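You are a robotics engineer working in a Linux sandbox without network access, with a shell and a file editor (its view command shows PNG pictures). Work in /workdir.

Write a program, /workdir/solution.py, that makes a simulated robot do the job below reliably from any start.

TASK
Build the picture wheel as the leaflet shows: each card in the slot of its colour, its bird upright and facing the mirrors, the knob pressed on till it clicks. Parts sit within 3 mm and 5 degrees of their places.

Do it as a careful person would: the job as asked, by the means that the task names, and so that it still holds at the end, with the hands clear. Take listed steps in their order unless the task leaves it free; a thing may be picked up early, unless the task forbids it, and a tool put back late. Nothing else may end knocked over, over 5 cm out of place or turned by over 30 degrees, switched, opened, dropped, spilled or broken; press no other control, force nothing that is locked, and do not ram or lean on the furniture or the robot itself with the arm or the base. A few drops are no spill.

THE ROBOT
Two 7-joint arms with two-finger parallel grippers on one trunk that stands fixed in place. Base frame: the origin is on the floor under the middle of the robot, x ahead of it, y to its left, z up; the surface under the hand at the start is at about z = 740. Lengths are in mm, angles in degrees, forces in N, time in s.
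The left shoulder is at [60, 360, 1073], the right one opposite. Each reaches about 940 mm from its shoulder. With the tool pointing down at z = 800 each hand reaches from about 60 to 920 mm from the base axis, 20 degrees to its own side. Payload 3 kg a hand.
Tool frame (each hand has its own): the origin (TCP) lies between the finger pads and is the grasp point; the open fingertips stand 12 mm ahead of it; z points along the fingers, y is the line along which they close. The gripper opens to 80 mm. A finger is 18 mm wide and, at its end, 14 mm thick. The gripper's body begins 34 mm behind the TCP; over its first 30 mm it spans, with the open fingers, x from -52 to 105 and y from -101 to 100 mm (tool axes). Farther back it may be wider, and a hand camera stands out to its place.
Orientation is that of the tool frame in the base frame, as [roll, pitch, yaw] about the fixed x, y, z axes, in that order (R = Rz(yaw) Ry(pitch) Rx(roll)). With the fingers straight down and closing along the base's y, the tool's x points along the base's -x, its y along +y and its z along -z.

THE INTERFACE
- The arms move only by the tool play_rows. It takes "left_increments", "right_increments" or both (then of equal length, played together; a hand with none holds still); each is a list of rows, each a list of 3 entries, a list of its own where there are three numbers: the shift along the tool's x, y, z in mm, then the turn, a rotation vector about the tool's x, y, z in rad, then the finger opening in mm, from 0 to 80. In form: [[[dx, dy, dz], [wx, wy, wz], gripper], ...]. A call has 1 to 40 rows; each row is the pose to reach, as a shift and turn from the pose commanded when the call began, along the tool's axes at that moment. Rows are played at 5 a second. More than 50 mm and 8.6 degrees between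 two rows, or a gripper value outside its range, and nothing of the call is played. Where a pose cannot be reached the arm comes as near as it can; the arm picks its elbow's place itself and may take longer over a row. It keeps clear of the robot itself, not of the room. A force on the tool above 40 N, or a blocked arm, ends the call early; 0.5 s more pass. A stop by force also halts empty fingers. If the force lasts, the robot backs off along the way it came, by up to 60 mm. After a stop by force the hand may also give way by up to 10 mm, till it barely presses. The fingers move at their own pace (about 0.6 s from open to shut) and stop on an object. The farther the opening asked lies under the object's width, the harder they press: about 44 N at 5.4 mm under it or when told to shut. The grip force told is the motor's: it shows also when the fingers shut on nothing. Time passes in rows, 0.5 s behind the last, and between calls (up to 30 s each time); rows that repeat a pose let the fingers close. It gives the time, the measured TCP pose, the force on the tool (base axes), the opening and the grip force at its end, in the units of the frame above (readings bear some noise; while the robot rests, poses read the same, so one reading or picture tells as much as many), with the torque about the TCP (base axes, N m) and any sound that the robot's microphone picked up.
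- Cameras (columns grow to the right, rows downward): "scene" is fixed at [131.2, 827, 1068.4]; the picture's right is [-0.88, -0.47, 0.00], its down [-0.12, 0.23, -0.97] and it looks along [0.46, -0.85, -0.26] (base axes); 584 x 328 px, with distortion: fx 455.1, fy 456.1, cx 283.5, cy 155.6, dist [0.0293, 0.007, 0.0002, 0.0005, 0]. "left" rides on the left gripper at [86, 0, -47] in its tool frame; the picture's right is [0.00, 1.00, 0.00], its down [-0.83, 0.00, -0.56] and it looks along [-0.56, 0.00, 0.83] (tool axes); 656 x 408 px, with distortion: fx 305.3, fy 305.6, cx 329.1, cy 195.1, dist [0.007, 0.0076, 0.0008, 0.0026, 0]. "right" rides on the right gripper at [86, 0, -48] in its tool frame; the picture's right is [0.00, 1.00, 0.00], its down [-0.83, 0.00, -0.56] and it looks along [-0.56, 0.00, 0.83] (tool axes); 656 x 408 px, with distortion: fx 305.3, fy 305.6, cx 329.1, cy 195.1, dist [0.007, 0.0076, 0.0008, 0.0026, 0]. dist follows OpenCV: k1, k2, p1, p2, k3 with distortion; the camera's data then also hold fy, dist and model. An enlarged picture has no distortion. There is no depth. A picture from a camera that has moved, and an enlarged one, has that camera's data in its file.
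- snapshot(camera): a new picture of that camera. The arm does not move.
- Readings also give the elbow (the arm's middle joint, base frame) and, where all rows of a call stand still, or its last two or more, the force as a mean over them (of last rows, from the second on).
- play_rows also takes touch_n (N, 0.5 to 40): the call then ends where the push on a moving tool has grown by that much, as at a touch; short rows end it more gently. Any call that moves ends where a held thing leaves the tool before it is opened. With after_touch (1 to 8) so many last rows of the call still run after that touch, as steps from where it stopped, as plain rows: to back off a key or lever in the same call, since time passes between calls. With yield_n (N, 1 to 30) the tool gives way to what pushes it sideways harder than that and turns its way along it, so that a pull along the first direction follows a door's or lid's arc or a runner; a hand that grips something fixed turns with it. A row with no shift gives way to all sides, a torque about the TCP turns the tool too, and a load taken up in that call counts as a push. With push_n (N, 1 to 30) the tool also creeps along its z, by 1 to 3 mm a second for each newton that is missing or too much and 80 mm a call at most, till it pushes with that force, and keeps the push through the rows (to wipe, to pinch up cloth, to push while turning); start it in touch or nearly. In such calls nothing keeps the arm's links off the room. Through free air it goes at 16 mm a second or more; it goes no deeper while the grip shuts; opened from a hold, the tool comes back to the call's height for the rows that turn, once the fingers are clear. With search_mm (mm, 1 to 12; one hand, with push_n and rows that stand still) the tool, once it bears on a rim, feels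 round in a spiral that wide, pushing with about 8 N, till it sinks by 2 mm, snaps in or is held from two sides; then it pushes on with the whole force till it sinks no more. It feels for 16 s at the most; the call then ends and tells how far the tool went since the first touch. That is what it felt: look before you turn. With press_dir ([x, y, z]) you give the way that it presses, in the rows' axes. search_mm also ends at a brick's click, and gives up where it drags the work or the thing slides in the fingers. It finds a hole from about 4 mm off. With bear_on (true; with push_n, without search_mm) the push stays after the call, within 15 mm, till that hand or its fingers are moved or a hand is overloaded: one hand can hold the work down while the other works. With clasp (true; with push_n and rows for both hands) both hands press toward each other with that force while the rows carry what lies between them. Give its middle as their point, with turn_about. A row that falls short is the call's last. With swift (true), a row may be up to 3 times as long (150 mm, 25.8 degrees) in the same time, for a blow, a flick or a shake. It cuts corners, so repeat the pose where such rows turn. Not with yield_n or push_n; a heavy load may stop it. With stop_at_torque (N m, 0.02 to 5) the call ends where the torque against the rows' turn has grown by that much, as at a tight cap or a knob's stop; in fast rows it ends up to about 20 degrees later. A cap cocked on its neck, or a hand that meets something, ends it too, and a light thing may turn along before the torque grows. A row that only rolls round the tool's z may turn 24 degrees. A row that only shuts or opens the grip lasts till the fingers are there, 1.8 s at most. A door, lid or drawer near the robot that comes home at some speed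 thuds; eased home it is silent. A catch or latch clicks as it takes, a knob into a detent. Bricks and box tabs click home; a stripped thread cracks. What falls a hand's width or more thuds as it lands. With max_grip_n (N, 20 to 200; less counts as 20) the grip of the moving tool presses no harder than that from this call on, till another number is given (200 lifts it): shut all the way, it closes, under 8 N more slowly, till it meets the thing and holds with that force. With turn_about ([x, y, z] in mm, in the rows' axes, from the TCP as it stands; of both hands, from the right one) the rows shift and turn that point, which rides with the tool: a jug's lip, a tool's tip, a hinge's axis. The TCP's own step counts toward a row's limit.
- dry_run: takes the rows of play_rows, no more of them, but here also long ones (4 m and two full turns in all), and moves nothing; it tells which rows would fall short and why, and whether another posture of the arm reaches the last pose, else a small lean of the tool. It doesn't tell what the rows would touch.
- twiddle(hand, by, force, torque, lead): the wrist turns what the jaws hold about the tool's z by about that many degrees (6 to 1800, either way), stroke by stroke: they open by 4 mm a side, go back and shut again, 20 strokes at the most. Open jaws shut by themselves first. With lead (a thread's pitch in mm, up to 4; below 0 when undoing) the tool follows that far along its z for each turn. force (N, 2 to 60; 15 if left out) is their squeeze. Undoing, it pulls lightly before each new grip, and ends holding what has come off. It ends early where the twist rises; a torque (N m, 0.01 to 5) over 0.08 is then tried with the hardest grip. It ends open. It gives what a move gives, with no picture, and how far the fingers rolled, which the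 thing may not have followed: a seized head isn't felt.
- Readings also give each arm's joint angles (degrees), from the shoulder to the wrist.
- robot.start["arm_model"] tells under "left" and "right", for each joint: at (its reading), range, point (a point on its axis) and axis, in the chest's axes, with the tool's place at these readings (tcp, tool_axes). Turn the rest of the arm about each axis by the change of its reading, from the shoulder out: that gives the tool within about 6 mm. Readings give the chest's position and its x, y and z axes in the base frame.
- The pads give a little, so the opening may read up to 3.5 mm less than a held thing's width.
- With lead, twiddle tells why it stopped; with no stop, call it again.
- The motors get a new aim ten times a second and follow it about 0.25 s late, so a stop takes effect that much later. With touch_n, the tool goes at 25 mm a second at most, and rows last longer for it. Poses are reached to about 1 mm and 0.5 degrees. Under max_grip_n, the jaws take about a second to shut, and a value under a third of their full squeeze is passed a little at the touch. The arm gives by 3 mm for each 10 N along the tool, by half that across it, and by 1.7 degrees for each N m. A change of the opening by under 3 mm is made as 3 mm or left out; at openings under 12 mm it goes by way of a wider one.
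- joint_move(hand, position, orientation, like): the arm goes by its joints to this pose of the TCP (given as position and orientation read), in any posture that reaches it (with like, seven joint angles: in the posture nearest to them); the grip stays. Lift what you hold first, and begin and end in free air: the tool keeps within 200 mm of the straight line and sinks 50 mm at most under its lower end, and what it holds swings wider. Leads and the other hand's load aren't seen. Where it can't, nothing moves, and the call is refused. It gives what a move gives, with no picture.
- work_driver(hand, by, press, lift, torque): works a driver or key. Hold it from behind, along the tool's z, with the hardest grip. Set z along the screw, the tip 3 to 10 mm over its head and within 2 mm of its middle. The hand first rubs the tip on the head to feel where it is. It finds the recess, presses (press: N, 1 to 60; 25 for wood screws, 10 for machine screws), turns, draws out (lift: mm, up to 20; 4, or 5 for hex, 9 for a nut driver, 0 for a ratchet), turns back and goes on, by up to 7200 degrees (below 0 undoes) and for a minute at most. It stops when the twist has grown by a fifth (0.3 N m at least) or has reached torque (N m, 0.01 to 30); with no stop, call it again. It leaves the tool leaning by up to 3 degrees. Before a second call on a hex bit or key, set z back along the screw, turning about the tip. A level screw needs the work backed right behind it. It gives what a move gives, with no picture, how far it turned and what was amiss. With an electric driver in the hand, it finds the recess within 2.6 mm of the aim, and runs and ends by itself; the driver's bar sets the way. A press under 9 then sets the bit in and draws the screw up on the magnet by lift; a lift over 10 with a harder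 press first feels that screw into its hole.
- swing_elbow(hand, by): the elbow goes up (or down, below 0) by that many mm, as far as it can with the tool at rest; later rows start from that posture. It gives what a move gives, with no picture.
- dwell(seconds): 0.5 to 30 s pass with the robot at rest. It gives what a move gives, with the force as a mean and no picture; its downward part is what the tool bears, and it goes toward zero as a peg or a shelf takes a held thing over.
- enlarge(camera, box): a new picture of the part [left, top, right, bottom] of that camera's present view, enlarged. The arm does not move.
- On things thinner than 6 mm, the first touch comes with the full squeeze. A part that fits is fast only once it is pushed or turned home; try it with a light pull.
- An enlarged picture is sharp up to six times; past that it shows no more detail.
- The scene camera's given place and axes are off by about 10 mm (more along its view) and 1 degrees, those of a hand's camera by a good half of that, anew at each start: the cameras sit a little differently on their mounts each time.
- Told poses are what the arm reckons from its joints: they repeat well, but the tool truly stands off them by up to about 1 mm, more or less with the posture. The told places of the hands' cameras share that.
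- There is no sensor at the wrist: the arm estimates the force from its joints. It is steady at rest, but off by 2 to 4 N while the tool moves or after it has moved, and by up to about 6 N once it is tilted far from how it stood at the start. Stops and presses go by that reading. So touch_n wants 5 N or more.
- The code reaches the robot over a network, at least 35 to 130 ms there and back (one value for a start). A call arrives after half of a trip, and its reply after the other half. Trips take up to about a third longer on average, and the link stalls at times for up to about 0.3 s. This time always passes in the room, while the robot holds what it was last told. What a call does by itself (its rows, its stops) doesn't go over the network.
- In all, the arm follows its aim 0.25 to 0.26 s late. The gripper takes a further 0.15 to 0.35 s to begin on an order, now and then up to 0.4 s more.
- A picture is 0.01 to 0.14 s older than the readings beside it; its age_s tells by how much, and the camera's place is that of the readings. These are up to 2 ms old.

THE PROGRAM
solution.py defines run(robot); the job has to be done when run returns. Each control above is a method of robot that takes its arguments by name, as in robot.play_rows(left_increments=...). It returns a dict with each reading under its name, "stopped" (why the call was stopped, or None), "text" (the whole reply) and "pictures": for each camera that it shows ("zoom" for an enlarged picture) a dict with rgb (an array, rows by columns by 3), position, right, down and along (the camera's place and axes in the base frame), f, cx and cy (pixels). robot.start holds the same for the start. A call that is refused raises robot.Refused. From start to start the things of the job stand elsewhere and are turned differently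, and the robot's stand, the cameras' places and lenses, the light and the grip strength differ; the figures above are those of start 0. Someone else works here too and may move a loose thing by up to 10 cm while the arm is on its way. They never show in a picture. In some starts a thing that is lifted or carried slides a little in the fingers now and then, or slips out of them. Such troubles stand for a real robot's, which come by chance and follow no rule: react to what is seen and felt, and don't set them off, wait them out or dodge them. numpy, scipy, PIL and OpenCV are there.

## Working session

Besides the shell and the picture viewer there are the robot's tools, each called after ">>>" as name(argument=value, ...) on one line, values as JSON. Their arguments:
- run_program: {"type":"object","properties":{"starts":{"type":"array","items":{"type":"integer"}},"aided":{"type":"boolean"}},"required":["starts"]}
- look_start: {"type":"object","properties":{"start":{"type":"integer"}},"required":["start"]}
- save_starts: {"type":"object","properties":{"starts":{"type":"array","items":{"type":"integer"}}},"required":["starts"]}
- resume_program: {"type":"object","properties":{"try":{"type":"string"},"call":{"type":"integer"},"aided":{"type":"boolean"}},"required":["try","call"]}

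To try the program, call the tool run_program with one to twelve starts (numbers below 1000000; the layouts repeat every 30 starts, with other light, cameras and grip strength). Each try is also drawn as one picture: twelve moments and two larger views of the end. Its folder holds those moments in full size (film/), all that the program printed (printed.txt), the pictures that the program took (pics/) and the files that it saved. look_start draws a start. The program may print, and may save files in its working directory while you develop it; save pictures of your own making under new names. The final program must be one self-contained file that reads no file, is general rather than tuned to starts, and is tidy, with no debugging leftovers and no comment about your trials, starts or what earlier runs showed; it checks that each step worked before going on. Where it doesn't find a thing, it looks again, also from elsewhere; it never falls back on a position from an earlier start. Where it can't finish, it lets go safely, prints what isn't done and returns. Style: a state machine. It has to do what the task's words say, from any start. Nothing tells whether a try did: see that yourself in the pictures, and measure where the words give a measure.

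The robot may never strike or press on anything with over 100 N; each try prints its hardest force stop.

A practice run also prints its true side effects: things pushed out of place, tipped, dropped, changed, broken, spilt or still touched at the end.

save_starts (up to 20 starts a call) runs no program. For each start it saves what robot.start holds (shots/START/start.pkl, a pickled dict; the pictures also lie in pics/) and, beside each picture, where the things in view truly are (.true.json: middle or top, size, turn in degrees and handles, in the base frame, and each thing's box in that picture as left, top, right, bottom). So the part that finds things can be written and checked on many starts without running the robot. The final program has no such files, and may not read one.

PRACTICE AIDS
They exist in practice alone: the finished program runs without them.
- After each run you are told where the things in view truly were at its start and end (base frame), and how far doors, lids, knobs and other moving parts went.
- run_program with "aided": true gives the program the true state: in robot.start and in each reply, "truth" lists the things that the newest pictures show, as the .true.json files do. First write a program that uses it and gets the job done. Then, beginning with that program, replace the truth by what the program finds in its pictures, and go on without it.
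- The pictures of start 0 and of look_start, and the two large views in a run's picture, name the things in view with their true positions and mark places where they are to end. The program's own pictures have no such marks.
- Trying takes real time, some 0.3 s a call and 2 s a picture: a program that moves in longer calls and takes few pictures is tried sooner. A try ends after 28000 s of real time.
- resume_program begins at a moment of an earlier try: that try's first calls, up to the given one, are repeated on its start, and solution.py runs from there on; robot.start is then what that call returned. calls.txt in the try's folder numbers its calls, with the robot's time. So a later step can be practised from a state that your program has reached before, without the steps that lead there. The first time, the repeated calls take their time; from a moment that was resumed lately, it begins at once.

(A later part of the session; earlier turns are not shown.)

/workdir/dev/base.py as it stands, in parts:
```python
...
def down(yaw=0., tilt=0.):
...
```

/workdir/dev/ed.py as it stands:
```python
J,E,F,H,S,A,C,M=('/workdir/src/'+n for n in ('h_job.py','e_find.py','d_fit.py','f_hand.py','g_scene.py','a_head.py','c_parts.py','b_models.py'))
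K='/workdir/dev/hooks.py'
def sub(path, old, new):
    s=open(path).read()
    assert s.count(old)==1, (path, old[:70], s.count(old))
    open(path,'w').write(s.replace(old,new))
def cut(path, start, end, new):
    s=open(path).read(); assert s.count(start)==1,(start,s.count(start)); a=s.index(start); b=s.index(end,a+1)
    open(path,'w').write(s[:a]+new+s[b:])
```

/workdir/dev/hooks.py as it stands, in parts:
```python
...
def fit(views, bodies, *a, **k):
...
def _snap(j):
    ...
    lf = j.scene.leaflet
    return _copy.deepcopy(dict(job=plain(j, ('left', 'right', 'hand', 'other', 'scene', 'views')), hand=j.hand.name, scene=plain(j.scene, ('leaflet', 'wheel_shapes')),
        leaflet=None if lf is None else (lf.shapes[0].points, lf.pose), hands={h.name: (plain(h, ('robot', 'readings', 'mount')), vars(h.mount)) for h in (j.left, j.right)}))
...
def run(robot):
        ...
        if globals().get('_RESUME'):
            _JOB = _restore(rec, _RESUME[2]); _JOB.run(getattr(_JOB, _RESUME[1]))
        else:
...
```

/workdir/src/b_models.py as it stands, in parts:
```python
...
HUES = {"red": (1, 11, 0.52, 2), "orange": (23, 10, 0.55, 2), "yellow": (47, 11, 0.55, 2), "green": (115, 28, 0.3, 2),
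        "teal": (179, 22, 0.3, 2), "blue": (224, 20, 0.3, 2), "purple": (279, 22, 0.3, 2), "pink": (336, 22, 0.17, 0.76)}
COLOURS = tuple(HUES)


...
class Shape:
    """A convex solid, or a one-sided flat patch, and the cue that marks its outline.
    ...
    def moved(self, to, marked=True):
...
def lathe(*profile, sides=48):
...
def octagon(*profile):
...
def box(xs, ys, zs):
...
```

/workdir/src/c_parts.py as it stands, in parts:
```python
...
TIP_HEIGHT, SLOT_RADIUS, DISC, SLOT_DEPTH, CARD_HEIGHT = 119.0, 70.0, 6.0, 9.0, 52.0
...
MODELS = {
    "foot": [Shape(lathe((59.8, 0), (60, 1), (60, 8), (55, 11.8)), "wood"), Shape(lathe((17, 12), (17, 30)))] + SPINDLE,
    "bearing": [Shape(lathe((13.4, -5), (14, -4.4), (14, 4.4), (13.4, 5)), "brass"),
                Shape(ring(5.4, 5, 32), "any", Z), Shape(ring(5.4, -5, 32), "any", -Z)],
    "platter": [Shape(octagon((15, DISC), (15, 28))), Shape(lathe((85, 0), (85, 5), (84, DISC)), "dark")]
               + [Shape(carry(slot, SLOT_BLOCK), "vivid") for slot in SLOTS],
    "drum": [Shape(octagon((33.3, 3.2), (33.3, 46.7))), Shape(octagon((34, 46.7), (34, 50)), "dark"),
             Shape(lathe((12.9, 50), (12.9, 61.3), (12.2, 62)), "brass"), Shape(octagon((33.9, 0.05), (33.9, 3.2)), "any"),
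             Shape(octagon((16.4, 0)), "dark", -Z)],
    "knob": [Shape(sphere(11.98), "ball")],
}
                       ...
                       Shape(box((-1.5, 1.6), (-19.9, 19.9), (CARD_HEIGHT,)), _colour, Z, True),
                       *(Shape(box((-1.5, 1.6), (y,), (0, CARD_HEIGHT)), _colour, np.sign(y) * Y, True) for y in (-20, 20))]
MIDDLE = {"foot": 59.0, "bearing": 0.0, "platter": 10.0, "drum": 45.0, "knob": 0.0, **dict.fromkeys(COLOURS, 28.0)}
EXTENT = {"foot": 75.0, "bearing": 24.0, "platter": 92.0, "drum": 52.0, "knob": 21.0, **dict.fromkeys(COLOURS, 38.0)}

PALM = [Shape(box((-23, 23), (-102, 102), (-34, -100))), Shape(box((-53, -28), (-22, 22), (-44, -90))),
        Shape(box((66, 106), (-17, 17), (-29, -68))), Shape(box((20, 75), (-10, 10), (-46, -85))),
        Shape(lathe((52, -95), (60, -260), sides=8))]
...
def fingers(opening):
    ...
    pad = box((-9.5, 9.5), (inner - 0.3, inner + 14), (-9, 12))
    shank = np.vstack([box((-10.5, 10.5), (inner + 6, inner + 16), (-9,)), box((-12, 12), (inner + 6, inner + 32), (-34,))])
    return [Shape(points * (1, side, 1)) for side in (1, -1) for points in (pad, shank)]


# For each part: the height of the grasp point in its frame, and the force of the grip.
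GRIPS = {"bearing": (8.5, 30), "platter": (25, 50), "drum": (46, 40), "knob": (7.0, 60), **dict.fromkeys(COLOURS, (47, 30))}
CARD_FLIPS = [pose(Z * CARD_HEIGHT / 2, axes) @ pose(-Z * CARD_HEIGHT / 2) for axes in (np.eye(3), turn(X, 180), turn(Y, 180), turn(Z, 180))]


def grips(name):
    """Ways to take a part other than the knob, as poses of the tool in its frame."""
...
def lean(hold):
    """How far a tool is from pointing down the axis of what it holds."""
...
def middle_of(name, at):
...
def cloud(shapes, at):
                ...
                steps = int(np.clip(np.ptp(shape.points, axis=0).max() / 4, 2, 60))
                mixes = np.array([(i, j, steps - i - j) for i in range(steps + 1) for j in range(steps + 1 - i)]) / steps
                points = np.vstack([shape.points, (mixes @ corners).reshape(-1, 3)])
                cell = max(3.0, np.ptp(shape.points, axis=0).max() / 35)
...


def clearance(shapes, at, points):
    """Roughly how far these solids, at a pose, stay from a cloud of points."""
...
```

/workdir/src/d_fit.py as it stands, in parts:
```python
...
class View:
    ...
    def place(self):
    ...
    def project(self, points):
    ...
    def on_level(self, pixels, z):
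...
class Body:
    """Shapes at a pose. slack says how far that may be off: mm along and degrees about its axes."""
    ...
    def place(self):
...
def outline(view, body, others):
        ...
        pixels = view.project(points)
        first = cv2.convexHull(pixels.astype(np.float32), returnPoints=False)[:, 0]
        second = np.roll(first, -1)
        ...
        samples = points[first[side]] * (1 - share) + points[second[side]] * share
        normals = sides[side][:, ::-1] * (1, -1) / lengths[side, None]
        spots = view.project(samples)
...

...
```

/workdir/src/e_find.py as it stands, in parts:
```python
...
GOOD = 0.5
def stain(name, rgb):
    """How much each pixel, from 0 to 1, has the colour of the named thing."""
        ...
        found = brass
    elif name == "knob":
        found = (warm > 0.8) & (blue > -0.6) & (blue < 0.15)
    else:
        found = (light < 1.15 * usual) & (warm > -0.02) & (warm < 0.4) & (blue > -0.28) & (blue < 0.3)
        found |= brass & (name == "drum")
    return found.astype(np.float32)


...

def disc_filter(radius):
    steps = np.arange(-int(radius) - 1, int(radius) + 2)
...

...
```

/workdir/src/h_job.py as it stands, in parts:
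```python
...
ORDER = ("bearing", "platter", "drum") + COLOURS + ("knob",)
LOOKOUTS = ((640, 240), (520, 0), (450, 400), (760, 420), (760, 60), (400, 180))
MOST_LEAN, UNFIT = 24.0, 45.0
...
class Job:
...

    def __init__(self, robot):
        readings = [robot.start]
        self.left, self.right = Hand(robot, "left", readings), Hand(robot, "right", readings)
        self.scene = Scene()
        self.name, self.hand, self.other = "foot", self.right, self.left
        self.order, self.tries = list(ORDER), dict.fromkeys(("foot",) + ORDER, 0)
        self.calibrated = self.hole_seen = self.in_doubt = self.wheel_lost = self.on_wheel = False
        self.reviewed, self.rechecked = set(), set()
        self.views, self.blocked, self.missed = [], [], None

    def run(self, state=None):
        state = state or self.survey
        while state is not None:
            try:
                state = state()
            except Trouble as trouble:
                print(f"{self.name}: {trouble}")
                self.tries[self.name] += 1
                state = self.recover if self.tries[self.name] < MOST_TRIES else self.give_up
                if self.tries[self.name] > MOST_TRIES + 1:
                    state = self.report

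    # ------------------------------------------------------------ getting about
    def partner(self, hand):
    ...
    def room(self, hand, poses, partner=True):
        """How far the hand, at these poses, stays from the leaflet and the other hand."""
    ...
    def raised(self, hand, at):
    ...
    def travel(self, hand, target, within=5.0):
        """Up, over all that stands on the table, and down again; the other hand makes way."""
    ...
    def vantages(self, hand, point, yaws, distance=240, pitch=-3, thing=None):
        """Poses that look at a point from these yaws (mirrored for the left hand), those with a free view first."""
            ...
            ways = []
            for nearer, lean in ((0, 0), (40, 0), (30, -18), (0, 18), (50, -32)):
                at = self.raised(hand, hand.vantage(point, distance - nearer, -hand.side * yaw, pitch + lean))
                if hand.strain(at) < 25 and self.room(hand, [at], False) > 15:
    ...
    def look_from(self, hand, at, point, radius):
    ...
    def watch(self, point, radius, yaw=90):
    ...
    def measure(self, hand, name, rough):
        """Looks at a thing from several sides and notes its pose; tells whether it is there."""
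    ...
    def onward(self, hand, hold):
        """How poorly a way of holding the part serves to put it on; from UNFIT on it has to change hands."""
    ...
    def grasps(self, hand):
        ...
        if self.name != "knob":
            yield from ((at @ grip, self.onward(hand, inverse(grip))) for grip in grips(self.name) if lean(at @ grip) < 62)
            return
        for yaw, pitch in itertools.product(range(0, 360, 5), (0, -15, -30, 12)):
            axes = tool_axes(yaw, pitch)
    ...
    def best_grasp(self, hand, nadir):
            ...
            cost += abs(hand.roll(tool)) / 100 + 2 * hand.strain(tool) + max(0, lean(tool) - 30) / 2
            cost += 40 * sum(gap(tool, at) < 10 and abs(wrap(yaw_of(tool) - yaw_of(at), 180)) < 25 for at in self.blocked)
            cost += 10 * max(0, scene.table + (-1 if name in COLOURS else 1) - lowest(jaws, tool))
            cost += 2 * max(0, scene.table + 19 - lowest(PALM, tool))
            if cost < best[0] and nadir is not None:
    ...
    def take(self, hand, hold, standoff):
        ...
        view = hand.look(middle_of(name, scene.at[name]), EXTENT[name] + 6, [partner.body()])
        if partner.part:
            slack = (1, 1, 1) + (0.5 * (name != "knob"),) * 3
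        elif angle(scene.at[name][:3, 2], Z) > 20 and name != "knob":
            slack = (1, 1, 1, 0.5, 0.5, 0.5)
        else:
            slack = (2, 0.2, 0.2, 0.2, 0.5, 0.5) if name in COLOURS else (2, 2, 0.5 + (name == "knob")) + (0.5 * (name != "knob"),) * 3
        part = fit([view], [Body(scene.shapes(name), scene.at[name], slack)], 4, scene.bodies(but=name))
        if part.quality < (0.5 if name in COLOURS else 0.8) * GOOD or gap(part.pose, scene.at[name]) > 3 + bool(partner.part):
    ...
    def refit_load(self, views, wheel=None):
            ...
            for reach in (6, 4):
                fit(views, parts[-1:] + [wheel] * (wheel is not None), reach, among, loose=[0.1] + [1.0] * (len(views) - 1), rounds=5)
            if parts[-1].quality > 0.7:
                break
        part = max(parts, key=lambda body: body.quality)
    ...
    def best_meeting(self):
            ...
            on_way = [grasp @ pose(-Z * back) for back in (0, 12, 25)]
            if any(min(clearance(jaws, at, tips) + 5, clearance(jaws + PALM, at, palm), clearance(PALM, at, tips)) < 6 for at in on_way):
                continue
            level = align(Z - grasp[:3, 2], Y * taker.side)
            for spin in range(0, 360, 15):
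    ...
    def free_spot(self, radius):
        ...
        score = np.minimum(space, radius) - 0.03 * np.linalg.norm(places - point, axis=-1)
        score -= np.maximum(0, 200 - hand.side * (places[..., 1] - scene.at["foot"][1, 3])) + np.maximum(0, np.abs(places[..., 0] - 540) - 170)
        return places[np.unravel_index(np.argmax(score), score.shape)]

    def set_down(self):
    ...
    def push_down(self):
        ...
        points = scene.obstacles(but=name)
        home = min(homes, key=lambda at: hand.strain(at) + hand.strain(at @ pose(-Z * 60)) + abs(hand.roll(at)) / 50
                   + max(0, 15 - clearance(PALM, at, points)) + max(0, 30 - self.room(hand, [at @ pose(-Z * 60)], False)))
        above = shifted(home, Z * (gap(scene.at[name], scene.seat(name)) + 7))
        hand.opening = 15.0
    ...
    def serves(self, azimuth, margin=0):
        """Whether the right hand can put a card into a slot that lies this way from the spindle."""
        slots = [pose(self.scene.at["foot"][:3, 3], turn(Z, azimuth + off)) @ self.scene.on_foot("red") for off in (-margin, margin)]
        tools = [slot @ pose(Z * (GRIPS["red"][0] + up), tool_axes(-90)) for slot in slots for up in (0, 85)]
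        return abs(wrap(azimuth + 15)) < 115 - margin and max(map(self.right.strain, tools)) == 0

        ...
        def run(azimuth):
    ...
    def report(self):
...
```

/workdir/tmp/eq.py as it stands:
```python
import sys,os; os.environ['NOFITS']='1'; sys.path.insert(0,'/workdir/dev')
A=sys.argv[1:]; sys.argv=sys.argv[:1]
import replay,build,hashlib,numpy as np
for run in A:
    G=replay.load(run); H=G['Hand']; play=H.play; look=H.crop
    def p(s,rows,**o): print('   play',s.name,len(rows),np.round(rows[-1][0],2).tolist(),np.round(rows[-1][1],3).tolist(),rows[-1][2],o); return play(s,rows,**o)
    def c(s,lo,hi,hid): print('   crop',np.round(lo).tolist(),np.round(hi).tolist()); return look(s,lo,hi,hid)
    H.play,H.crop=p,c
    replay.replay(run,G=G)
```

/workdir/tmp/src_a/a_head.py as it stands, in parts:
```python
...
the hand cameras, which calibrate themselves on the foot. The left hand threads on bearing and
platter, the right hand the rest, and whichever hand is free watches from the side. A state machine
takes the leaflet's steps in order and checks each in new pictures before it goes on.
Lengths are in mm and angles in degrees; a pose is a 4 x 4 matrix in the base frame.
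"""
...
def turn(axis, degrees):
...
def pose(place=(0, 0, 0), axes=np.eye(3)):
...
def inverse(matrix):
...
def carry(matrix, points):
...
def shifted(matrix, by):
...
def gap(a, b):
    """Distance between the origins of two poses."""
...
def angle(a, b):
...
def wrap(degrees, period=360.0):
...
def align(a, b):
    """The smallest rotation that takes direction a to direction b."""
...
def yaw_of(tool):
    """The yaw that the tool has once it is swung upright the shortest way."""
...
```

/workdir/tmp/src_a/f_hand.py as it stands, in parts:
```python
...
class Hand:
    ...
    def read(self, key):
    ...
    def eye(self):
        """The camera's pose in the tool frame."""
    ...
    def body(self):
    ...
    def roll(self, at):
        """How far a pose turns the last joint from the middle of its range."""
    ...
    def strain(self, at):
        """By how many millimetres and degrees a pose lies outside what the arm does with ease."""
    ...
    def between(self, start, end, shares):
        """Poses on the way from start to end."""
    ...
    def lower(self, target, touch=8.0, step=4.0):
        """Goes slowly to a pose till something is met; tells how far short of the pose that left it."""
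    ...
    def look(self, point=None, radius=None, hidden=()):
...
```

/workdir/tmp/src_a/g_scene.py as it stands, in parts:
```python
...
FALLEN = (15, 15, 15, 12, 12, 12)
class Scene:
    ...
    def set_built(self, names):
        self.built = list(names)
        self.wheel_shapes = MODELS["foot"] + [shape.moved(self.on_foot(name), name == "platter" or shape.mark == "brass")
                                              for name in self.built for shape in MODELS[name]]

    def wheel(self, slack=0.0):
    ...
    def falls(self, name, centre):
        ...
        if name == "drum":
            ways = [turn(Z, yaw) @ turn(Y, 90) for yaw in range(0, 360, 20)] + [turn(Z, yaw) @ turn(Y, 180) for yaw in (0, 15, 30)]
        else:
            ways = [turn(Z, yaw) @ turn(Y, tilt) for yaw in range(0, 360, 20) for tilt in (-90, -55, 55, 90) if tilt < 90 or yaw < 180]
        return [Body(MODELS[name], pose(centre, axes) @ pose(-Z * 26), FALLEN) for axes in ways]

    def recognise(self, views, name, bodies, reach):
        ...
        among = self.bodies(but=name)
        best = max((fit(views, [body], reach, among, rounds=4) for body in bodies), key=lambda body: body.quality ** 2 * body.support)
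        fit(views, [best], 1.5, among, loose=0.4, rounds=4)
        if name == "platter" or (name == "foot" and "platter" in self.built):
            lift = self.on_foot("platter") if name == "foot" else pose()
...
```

```bash
cd /workdir && cat > tmp/tidy.py <<'EOF'
import sys; sys.path.insert(0,'/workdir/dev')
from ed import *
def lines(path, rep):
    L=open(path).read().split('\n')
    for n,new in rep.items():
        assert len(L[n-1])>120,(path,n,L[n-1])
        L[n-1]=new.strip('\n')
    open(path,'w').write('\n'.join(L))
lines(M,{6:'''
        "teal": (179, 22, 0.3, 2), "blue": (224, 20, 0.3, 2), "purple": (279, 22, 0.3, 2),
        "pink": (336, 22, 0.17, 0.76)}''',
27:'''
        in_bounds = np.clip(np.minimum(strength - weak, strong - strength) / 0.18, 0, 1)
        return in_bounds * np.clip(1.6 - np.abs(wrap(hue - middle)) / spread, 0, 1)'''})
lines(C,{21:'''
             Shape(lathe((12.9, 50), (12.9, 61.3), (12.2, 62)), "brass"),
             Shape(octagon((33.9, 0.05), (33.9, 3.2)), "any"),''',
29:'''
                       *(Shape(box((-1.5, 1.6), (y,), (0, CARD_HEIGHT)), _colour, np.sign(y) * Y, True)
                         for y in (-20, 20))]''',
42:'''
    shank = np.vstack([box((-10.5, 10.5), (inner + 6, inner + 16), (-9,)),
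                       box((-12, 12), (inner + 6, inner + 32), (-34,))])''',
47:'''
GRIPS = {"bearing": (8.5, 30), "platter": (25, 50), "drum": (46, 40), "knob": (7.0, 60),
         **dict.fromkeys(COLOURS, (47, 30))}''',
48:'''
CARD_FLIPS = [pose(Z * CARD_HEIGHT / 2, axes) @ pose(-Z * CARD_HEIGHT / 2)
              for axes in (np.eye(3), turn(X, 180), turn(Y, 180), turn(Z, 180))]''',
100:'''
                mixes = np.array([(i, j, steps - i - j) for i in range(steps + 1) for j in range(steps + 1 - i)])'''})
sub(C,"(mixes @ corners).reshape(-1, 3)","(mixes / steps @ corners).reshape(-1, 3)")
lines(E,{99:'''
        paper = without_specks(stain("paper", view.rgb) * (1 - fingers_seen), 3)''',
127:'''
    """The share of the fingers' sweep that lies on sharp edges (pegs, holders) or on a board too high for them."""''',
128:'''
    side = [(x, sign * y, 12.0) for sign in (1, -1)
            for x in np.linspace(-10.5, 10.5, 15) for y in np.arange(inner, outer, 1.2)]''',
146:'''
            ways = box(steps, steps, (1,)) @ align(Z, best).T
            ways /= np.linalg.norm(ways, axis=1, keepdims=True)'''})
sub(E,'''def disc_filter(radius):''','''def without_specks(mask, size):
    return cv2.morphologyEx(mask, cv2.MORPH_OPEN, np.ones((size, size), np.uint8))


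def disc_filter(radius):''')
lines(H,{117:'''
                rotation = Rotation.from_matrix(change[:3, :3]).as_rotvec()
                rows.append([change[:3, 3].tolist(), rotation.tolist(), self.opening])'''})
lines(S,{30:'''
        self.wheel_shapes = MODELS["foot"] + [
            shape.moved(self.on_foot(name), marked=name == "platter" or shape.mark == "brass")''',
52:'''
        points = np.vstack([self.corners, places[without_specks(np.uint8(green > 0.9), 7) > 0, :2]])''',
58:'''
        outside = view.on_level(pixels, self.table)[..., :2] @ hull.equations[:, :2].T + hull.equations[:, 2]
        return outside.max(axis=-1) < 3''',
80:'''
            ways = [turn(Z, yaw) @ turn(Y, 90) for yaw in range(0, 360, 20)]
            ways += [turn(Z, yaw) @ turn(Y, 180) for yaw in (0, 15, 30)]''',
82:'''
            ways = [turn(Z, yaw) @ turn(Y, tilt) for yaw in range(0, 360, 20)
                    for tilt in (-90, -55, 55, 90) if tilt < 90 or yaw < 180]''',
88:'''
        best = max((fit(views, [body], reach, among, rounds=4) for body in bodies),
                   key=lambda body: body.quality ** 2 * body.support)''',
136:'''
                    centre = view.on_level(view.project(spot), self.table + rest)
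                    found.append(self.recognise_loose([view], name, self.falls(name, centre), 20))''',
143:'''
        among = self.bodies(but="foot") + [Body(MODELS[name], self.seat(name))]
        wheel = fit(views, [self.wheel(1.5)], 4, among, loose=0.6)''',
148:'''
            home = [Body(MODELS[name], seat @ pose(axes=turn(Y, by)), (0.4, 0.8, 0.5, 1, 2, 1)) for by in (0, -5, 5)]'''})
sub(S,'''
                                              for name in self.built for shape in MODELS[name]]''','''
            for name in self.built for shape in MODELS[name]]''')
lines(J,{68:'''
            aside = (-detour, 0.3 * abs(detour) * hand.side, 0.3 * detour)
            via = self.raised(hand, shifted(hand.between(start, end, [0.5])[0], aside))''',
109:'''
            post = max(posts, key=lambda each: min(30, self.room(other, [self.raised(other, each)])))
            self.travel(other, post, within=30)''',
151:'''
                    seen += [body for body in self.scene.sightings(view, name, fallen=True)
                             if hand.side * body.place[1] > -260]''',
154:'''
                likeliest = sorted(seen, key=lambda body: -body.quality)[:2]
                if any(self.measure(hand, name, body.pose) for body in likeliest):''',
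201:'''
        for yaw, pitch, distance in ALL_ROUND:''',
276:'''
            yield from ((at @ grip, self.onward(hand, inverse(grip))) for grip in grips(self.name)
                        if lean(at @ grip) < 62)''',
295:'''
            cost += 40 * sum(gap(tool, at) < 10 and abs(wrap(yaw_of(tool) - yaw_of(at), 180)) < 25
                             for at in self.blocked)''',
317:'''
            slack = {"knob": (2, 2, 1.5, 0, 0, 0)}.get(name, (2, 2, 0.5, 0.5, 0.5, 0.5))''',
319:'''
        least = GOOD * (0.5 if name in COLOURS else 0.8)
        if part.quality < least or gap(part.pose, scene.at[name]) > (4 if partner.part else 3):''',
321:'''
            # A part that is found in the same place once more is only hard to see from this close.
            if self.missed is None or gap(self.missed, part.pose) > 1.5:''',
370:'''
                fit(views, parts[-1:] + [wheel] * (wheel is not None), reach, among,
                    loose=[0.1] + [1.0] * (len(views) - 1), rounds=5)''',
410:'''
            ways = [Body(MODELS[self.name], hand.load @ flip, FALLEN) for flip in CARD_FLIPS]
            card = self.scene.recognise(views, self.name, ways, 14)''',
411:'''
            slant = min(angle(card.pose[:3, 0], view.place - middle_of(self.name, card.pose)) for view in views)
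            if card.quality > GOOD and slant < 76:''',
445:'''
        """Where the giving tool goes, and the other one in its frame, for both to hold the part; or None."""''',
454:'''
            if any(min(clearance(jaws, at, tips) + 5, clearance(jaws + PALM, at, palm), clearance(PALM, at, tips)) < 6
                   for at in on_way):''',
501:'''
        score -= np.maximum(0, 200 - hand.side * (places[..., 1] - scene.at["foot"][1, 3]))
        score -= np.maximum(0, np.abs(places[..., 0] - 540) - 170)''',
544:'''
                height, radius = (95, 100) if name == "platter" else (120, 70)
                point = carry(scene.at["foot"], Z * height)''',
545:'''
            own = hand.look(middle if name == "platter" else point, radius if name in COLOURS else EXTENT[name] + 25)
            views = [own, self.watch(point, radius)]''',
565:'''
        short = hand.lower(goal, step=2 if name in COLOURS else 3)
        if short > allowed and (name not in COLOURS or self.tries[name] > 0):''',
597:'''
@@''',
611:'''
        yaws = (0, 50, 130)
        if name in COLOURS:
            yaws = sorted((yaw + 45, yaw - 45, yaw + 135, yaw - 135), key=lambda each: abs(wrap(each - 70)) > 100)''',
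641:'''
        slots = [pose(self.scene.at["foot"][:3, 3], turn(Z, azimuth + off)) @ self.scene.on_foot("red")
                 for off in (-margin, margin)]''',
695:'''
        poses = self.vantages(self.right, point, (170, 80, -10, 35, 125), 280, 0)
        views = [self.look_from(self.right, at, point, 95) for at in poses[:3]]'''})
sub(J,'''        home = min(homes, key=lambda at: hand.strain(at) + hand.strain(at @ pose(-Z * 60)) + abs(hand.roll(at)) / 50
@@
''','''
        def awkwardness(at):
            back = at @ pose(-Z * 60)
            tightness = max(0, 15 - clearance(PALM, at, points)) + max(0, 30 - self.room(hand, [back], partner=False))
            return hand.strain(at) + hand.strain(back) + abs(hand.roll(at)) / 50 + tightness

        home = min(homes, key=awkwardness)
''')
sub(J,'''        if partner.part:
            slack = (1, 1, 1) + (0.5 * (name != "knob"),) * 3
        elif angle(scene.at[name][:3, 2], Z) > 20 and name != "knob":
            slack = (1, 1, 1, 0.5, 0.5, 0.5)
        else:
            slack = {"knob": (2, 2, 1.5, 0, 0, 0)}.get(name, (2, 2, 0.5, 0.5, 0.5, 0.5))
''','''        if name == "knob":
            slack = (1, 1, 1, 0, 0, 0) if partner.part else (2, 2, 1.5, 0, 0, 0)
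        elif partner.part or angle(scene.at[name][:3, 2], Z) > 20:
            slack = (1, 1, 1, 0.5, 0.5, 0.5)
        else:
            slack = (2, 0.2, 0.2, 0.2, 0.5, 0.5) if name in COLOURS else (2, 2, 0.5, 0.5, 0.5, 0.5)
''')
sub(J,"for nearer, lean in (","for nearer, tilt in ("); sub(J,"pitch + lean))","pitch + tilt))")
s=open(F).read(); a=s.index('        first = cv2.convexHull'); b=s.index('        normals = sides[side]')
s=s[:a]+s[a:b].replace('first','starts').replace('second','ends')+s[b:]; open(F,'w').write(s)
cut(J,'LOOKOUTS =','    def __init__(self, robot):','''# Places from which the table is searched (y mirrored for the right hand), and the views that calibrate a camera.
LOOKOUTS = ((640, 240), (520, 0), (450, 400), (760, 420), (760, 60), (400, 180))
ALL_ROUND = ((-45, 0, 270), (0, -15, 270), (50, 20, 280), (90, 40, 330), (135, -5, 260), (190, -20, 270))
# Ways in which the knob's hole may face, in the tool frame, for one handing over to make it face down.
EASY_HOLES = [turn(axis, by) @ -Z for axis in (X, -X, -Y) for by in range(0, 61, 10)]
MOST_LEAN = 24.0  # how far a tool may lean while it puts a part on
UNFIT = 45.0  # the cost of a hold with which a part cannot be put on
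HEADROOM = 133.0  # hand and load travel this high over the table
MEETING = np.array([480.0, 0.0, 250.0])  # where a part changes hands, z over the table
MOST_TRIES = 10  # for each part


class Job:
    """The state machine. Each state is a method that returns the next one, or None at the end.

    The usual way:       survey, then for each part next_step, locate, grasp, consider, aim, insert, check;
                         turn_wheel where a slot is out of reach, press for the knob, review before and
                         after the knob, and at last finish and report.
    From consider:       inspect_card, inspect_knob, hand_over or set_down, till the part is held the right way.
    From check:          push_down, press or grasp, where the part does not sit right.
    After any Trouble:   recover, or give_up once a part has used up its tries.
    """

''')
sub(J,'''    def run(self, state=None):
        state = state or self.survey
        while state is not None:
            try:
                state = state()
            except Trouble as trouble:
                print(f"{self.name}: {trouble}")
                self.tries[self.name] += 1
                state = self.recover if self.tries[self.name] < MOST_TRIES else self.give_up
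                if self.tries[self.name] > MOST_TRIES + 1:
                    state = self.report
''','''    def run(self):
        while self.state is not None:
            try:
                self.state = self.state()
            except Trouble as trouble:
                print(f"{self.name}: {trouble}")
                self.tries[self.name] += 1
                over = self.tries[self.name] - MOST_TRIES
                self.state = self.recover if over < 0 else self.give_up if over < 2 else self.report
''')
sub(J,'''        self.scene = Scene()
        self.name, self.hand, self.other = "foot", self.right, self.left
        self.order, self.tries = list(ORDER), dict.fromkeys(("foot",) + ORDER, 0)
        self.calibrated = self.hole_seen = self.in_doubt = self.wheel_lost = self.on_wheel = False
        self.reviewed, self.rechecked = set(), set()
        self.views, self.blocked, self.missed = [], [], None
''','''        self.scene, self.state = Scene(), self.survey
        self.name, self.hand, self.other = "foot", self.right, self.left  # the part in work, its hand, the free hand
        self.order, self.tries = list(ORDER), dict.fromkeys(("foot",) + ORDER, 0)
        self.calibrated = self.wheel_lost = False
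        self.hole_seen = False  # the knob's pose tells where its hole is
        self.in_doubt = False  # the card in the fingers may lie any way round
        self.on_wheel = False  # the part may have been left on the wheel
        self.reviewed, self.rechecked = set(), set()
        self.views = []  # the pictures in which a thing was measured last
        self.blocked = []  # grasps on whose way the fingers met something
        self.missed = None  # where the last look before a grasp did not find the part
''')
for name,doc in dict(
 survey='Looks over the table with both hands, calibrates their cameras, and notes where things are.',
 next_step='Picks the first part that is not on the wheel yet, and the hand for it.',
 locate='Finds the part and measures how it stands.',
 seek_hole="Looks round the knob for its hole, which stays unseen if it faces the table.",
 grasp='Takes the part, with the free hand if that does much better, and lifts it.',
 insert='Lowers the part onto its seat, feeling for the way in if it meets a rim, and lets go.',
 check='Measures with both cameras whether the part sits in its place.',
 recover='Frees the fingers, finds the wheel again if it has moved, and goes on from what is held.').items():
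    sub(J,f'    def {name}(self):\n',f'    def {name}(self):\n        """{doc}"""\n')
sub(A,'''platter, the right hand the rest, and whichever hand is free watches from the side. A state machine
takes the leaflet's steps in order and checks each in new pictures before it goes on.
''','''platter, the right hand the rest, and whichever hand is free watches from the side; a part that lies
the wrong way round is passed from hand to hand. A state machine takes the leaflet's steps in order,
checks each in new pictures before it goes on, and looks for a part anew if it has moved or slipped.
''')
sub(K,"plain(j, ('left',","plain(j, ('state', 'left',")
sub(K,"_JOB.run(getattr(_JOB, _RESUME[1]))","_JOB.state = getattr(_JOB, _RESUME[1]); _JOB.run()")
EOF
python tmp/tidy.py && grep -n '.\{121,\}' src/*.py; (python tmp/eq.py runs/034_start147 > tmp/eq2a.txt 2>&1) & (python tmp/eq.py runs/033_start95 > tmp/eq2b.txt 2>&1) ; wait; diff tmp/eq1a.txt tmp/eq2a.txt | head; diff tmp/eq1b.txt tmp/eq2b.txt | head; wc -l tmp/eq2?.txt; python dev/build.py
```

```text
  672 tmp/eq2a.txt
  734 tmp/eq2b.txt
 1406 total
2029 lines
```

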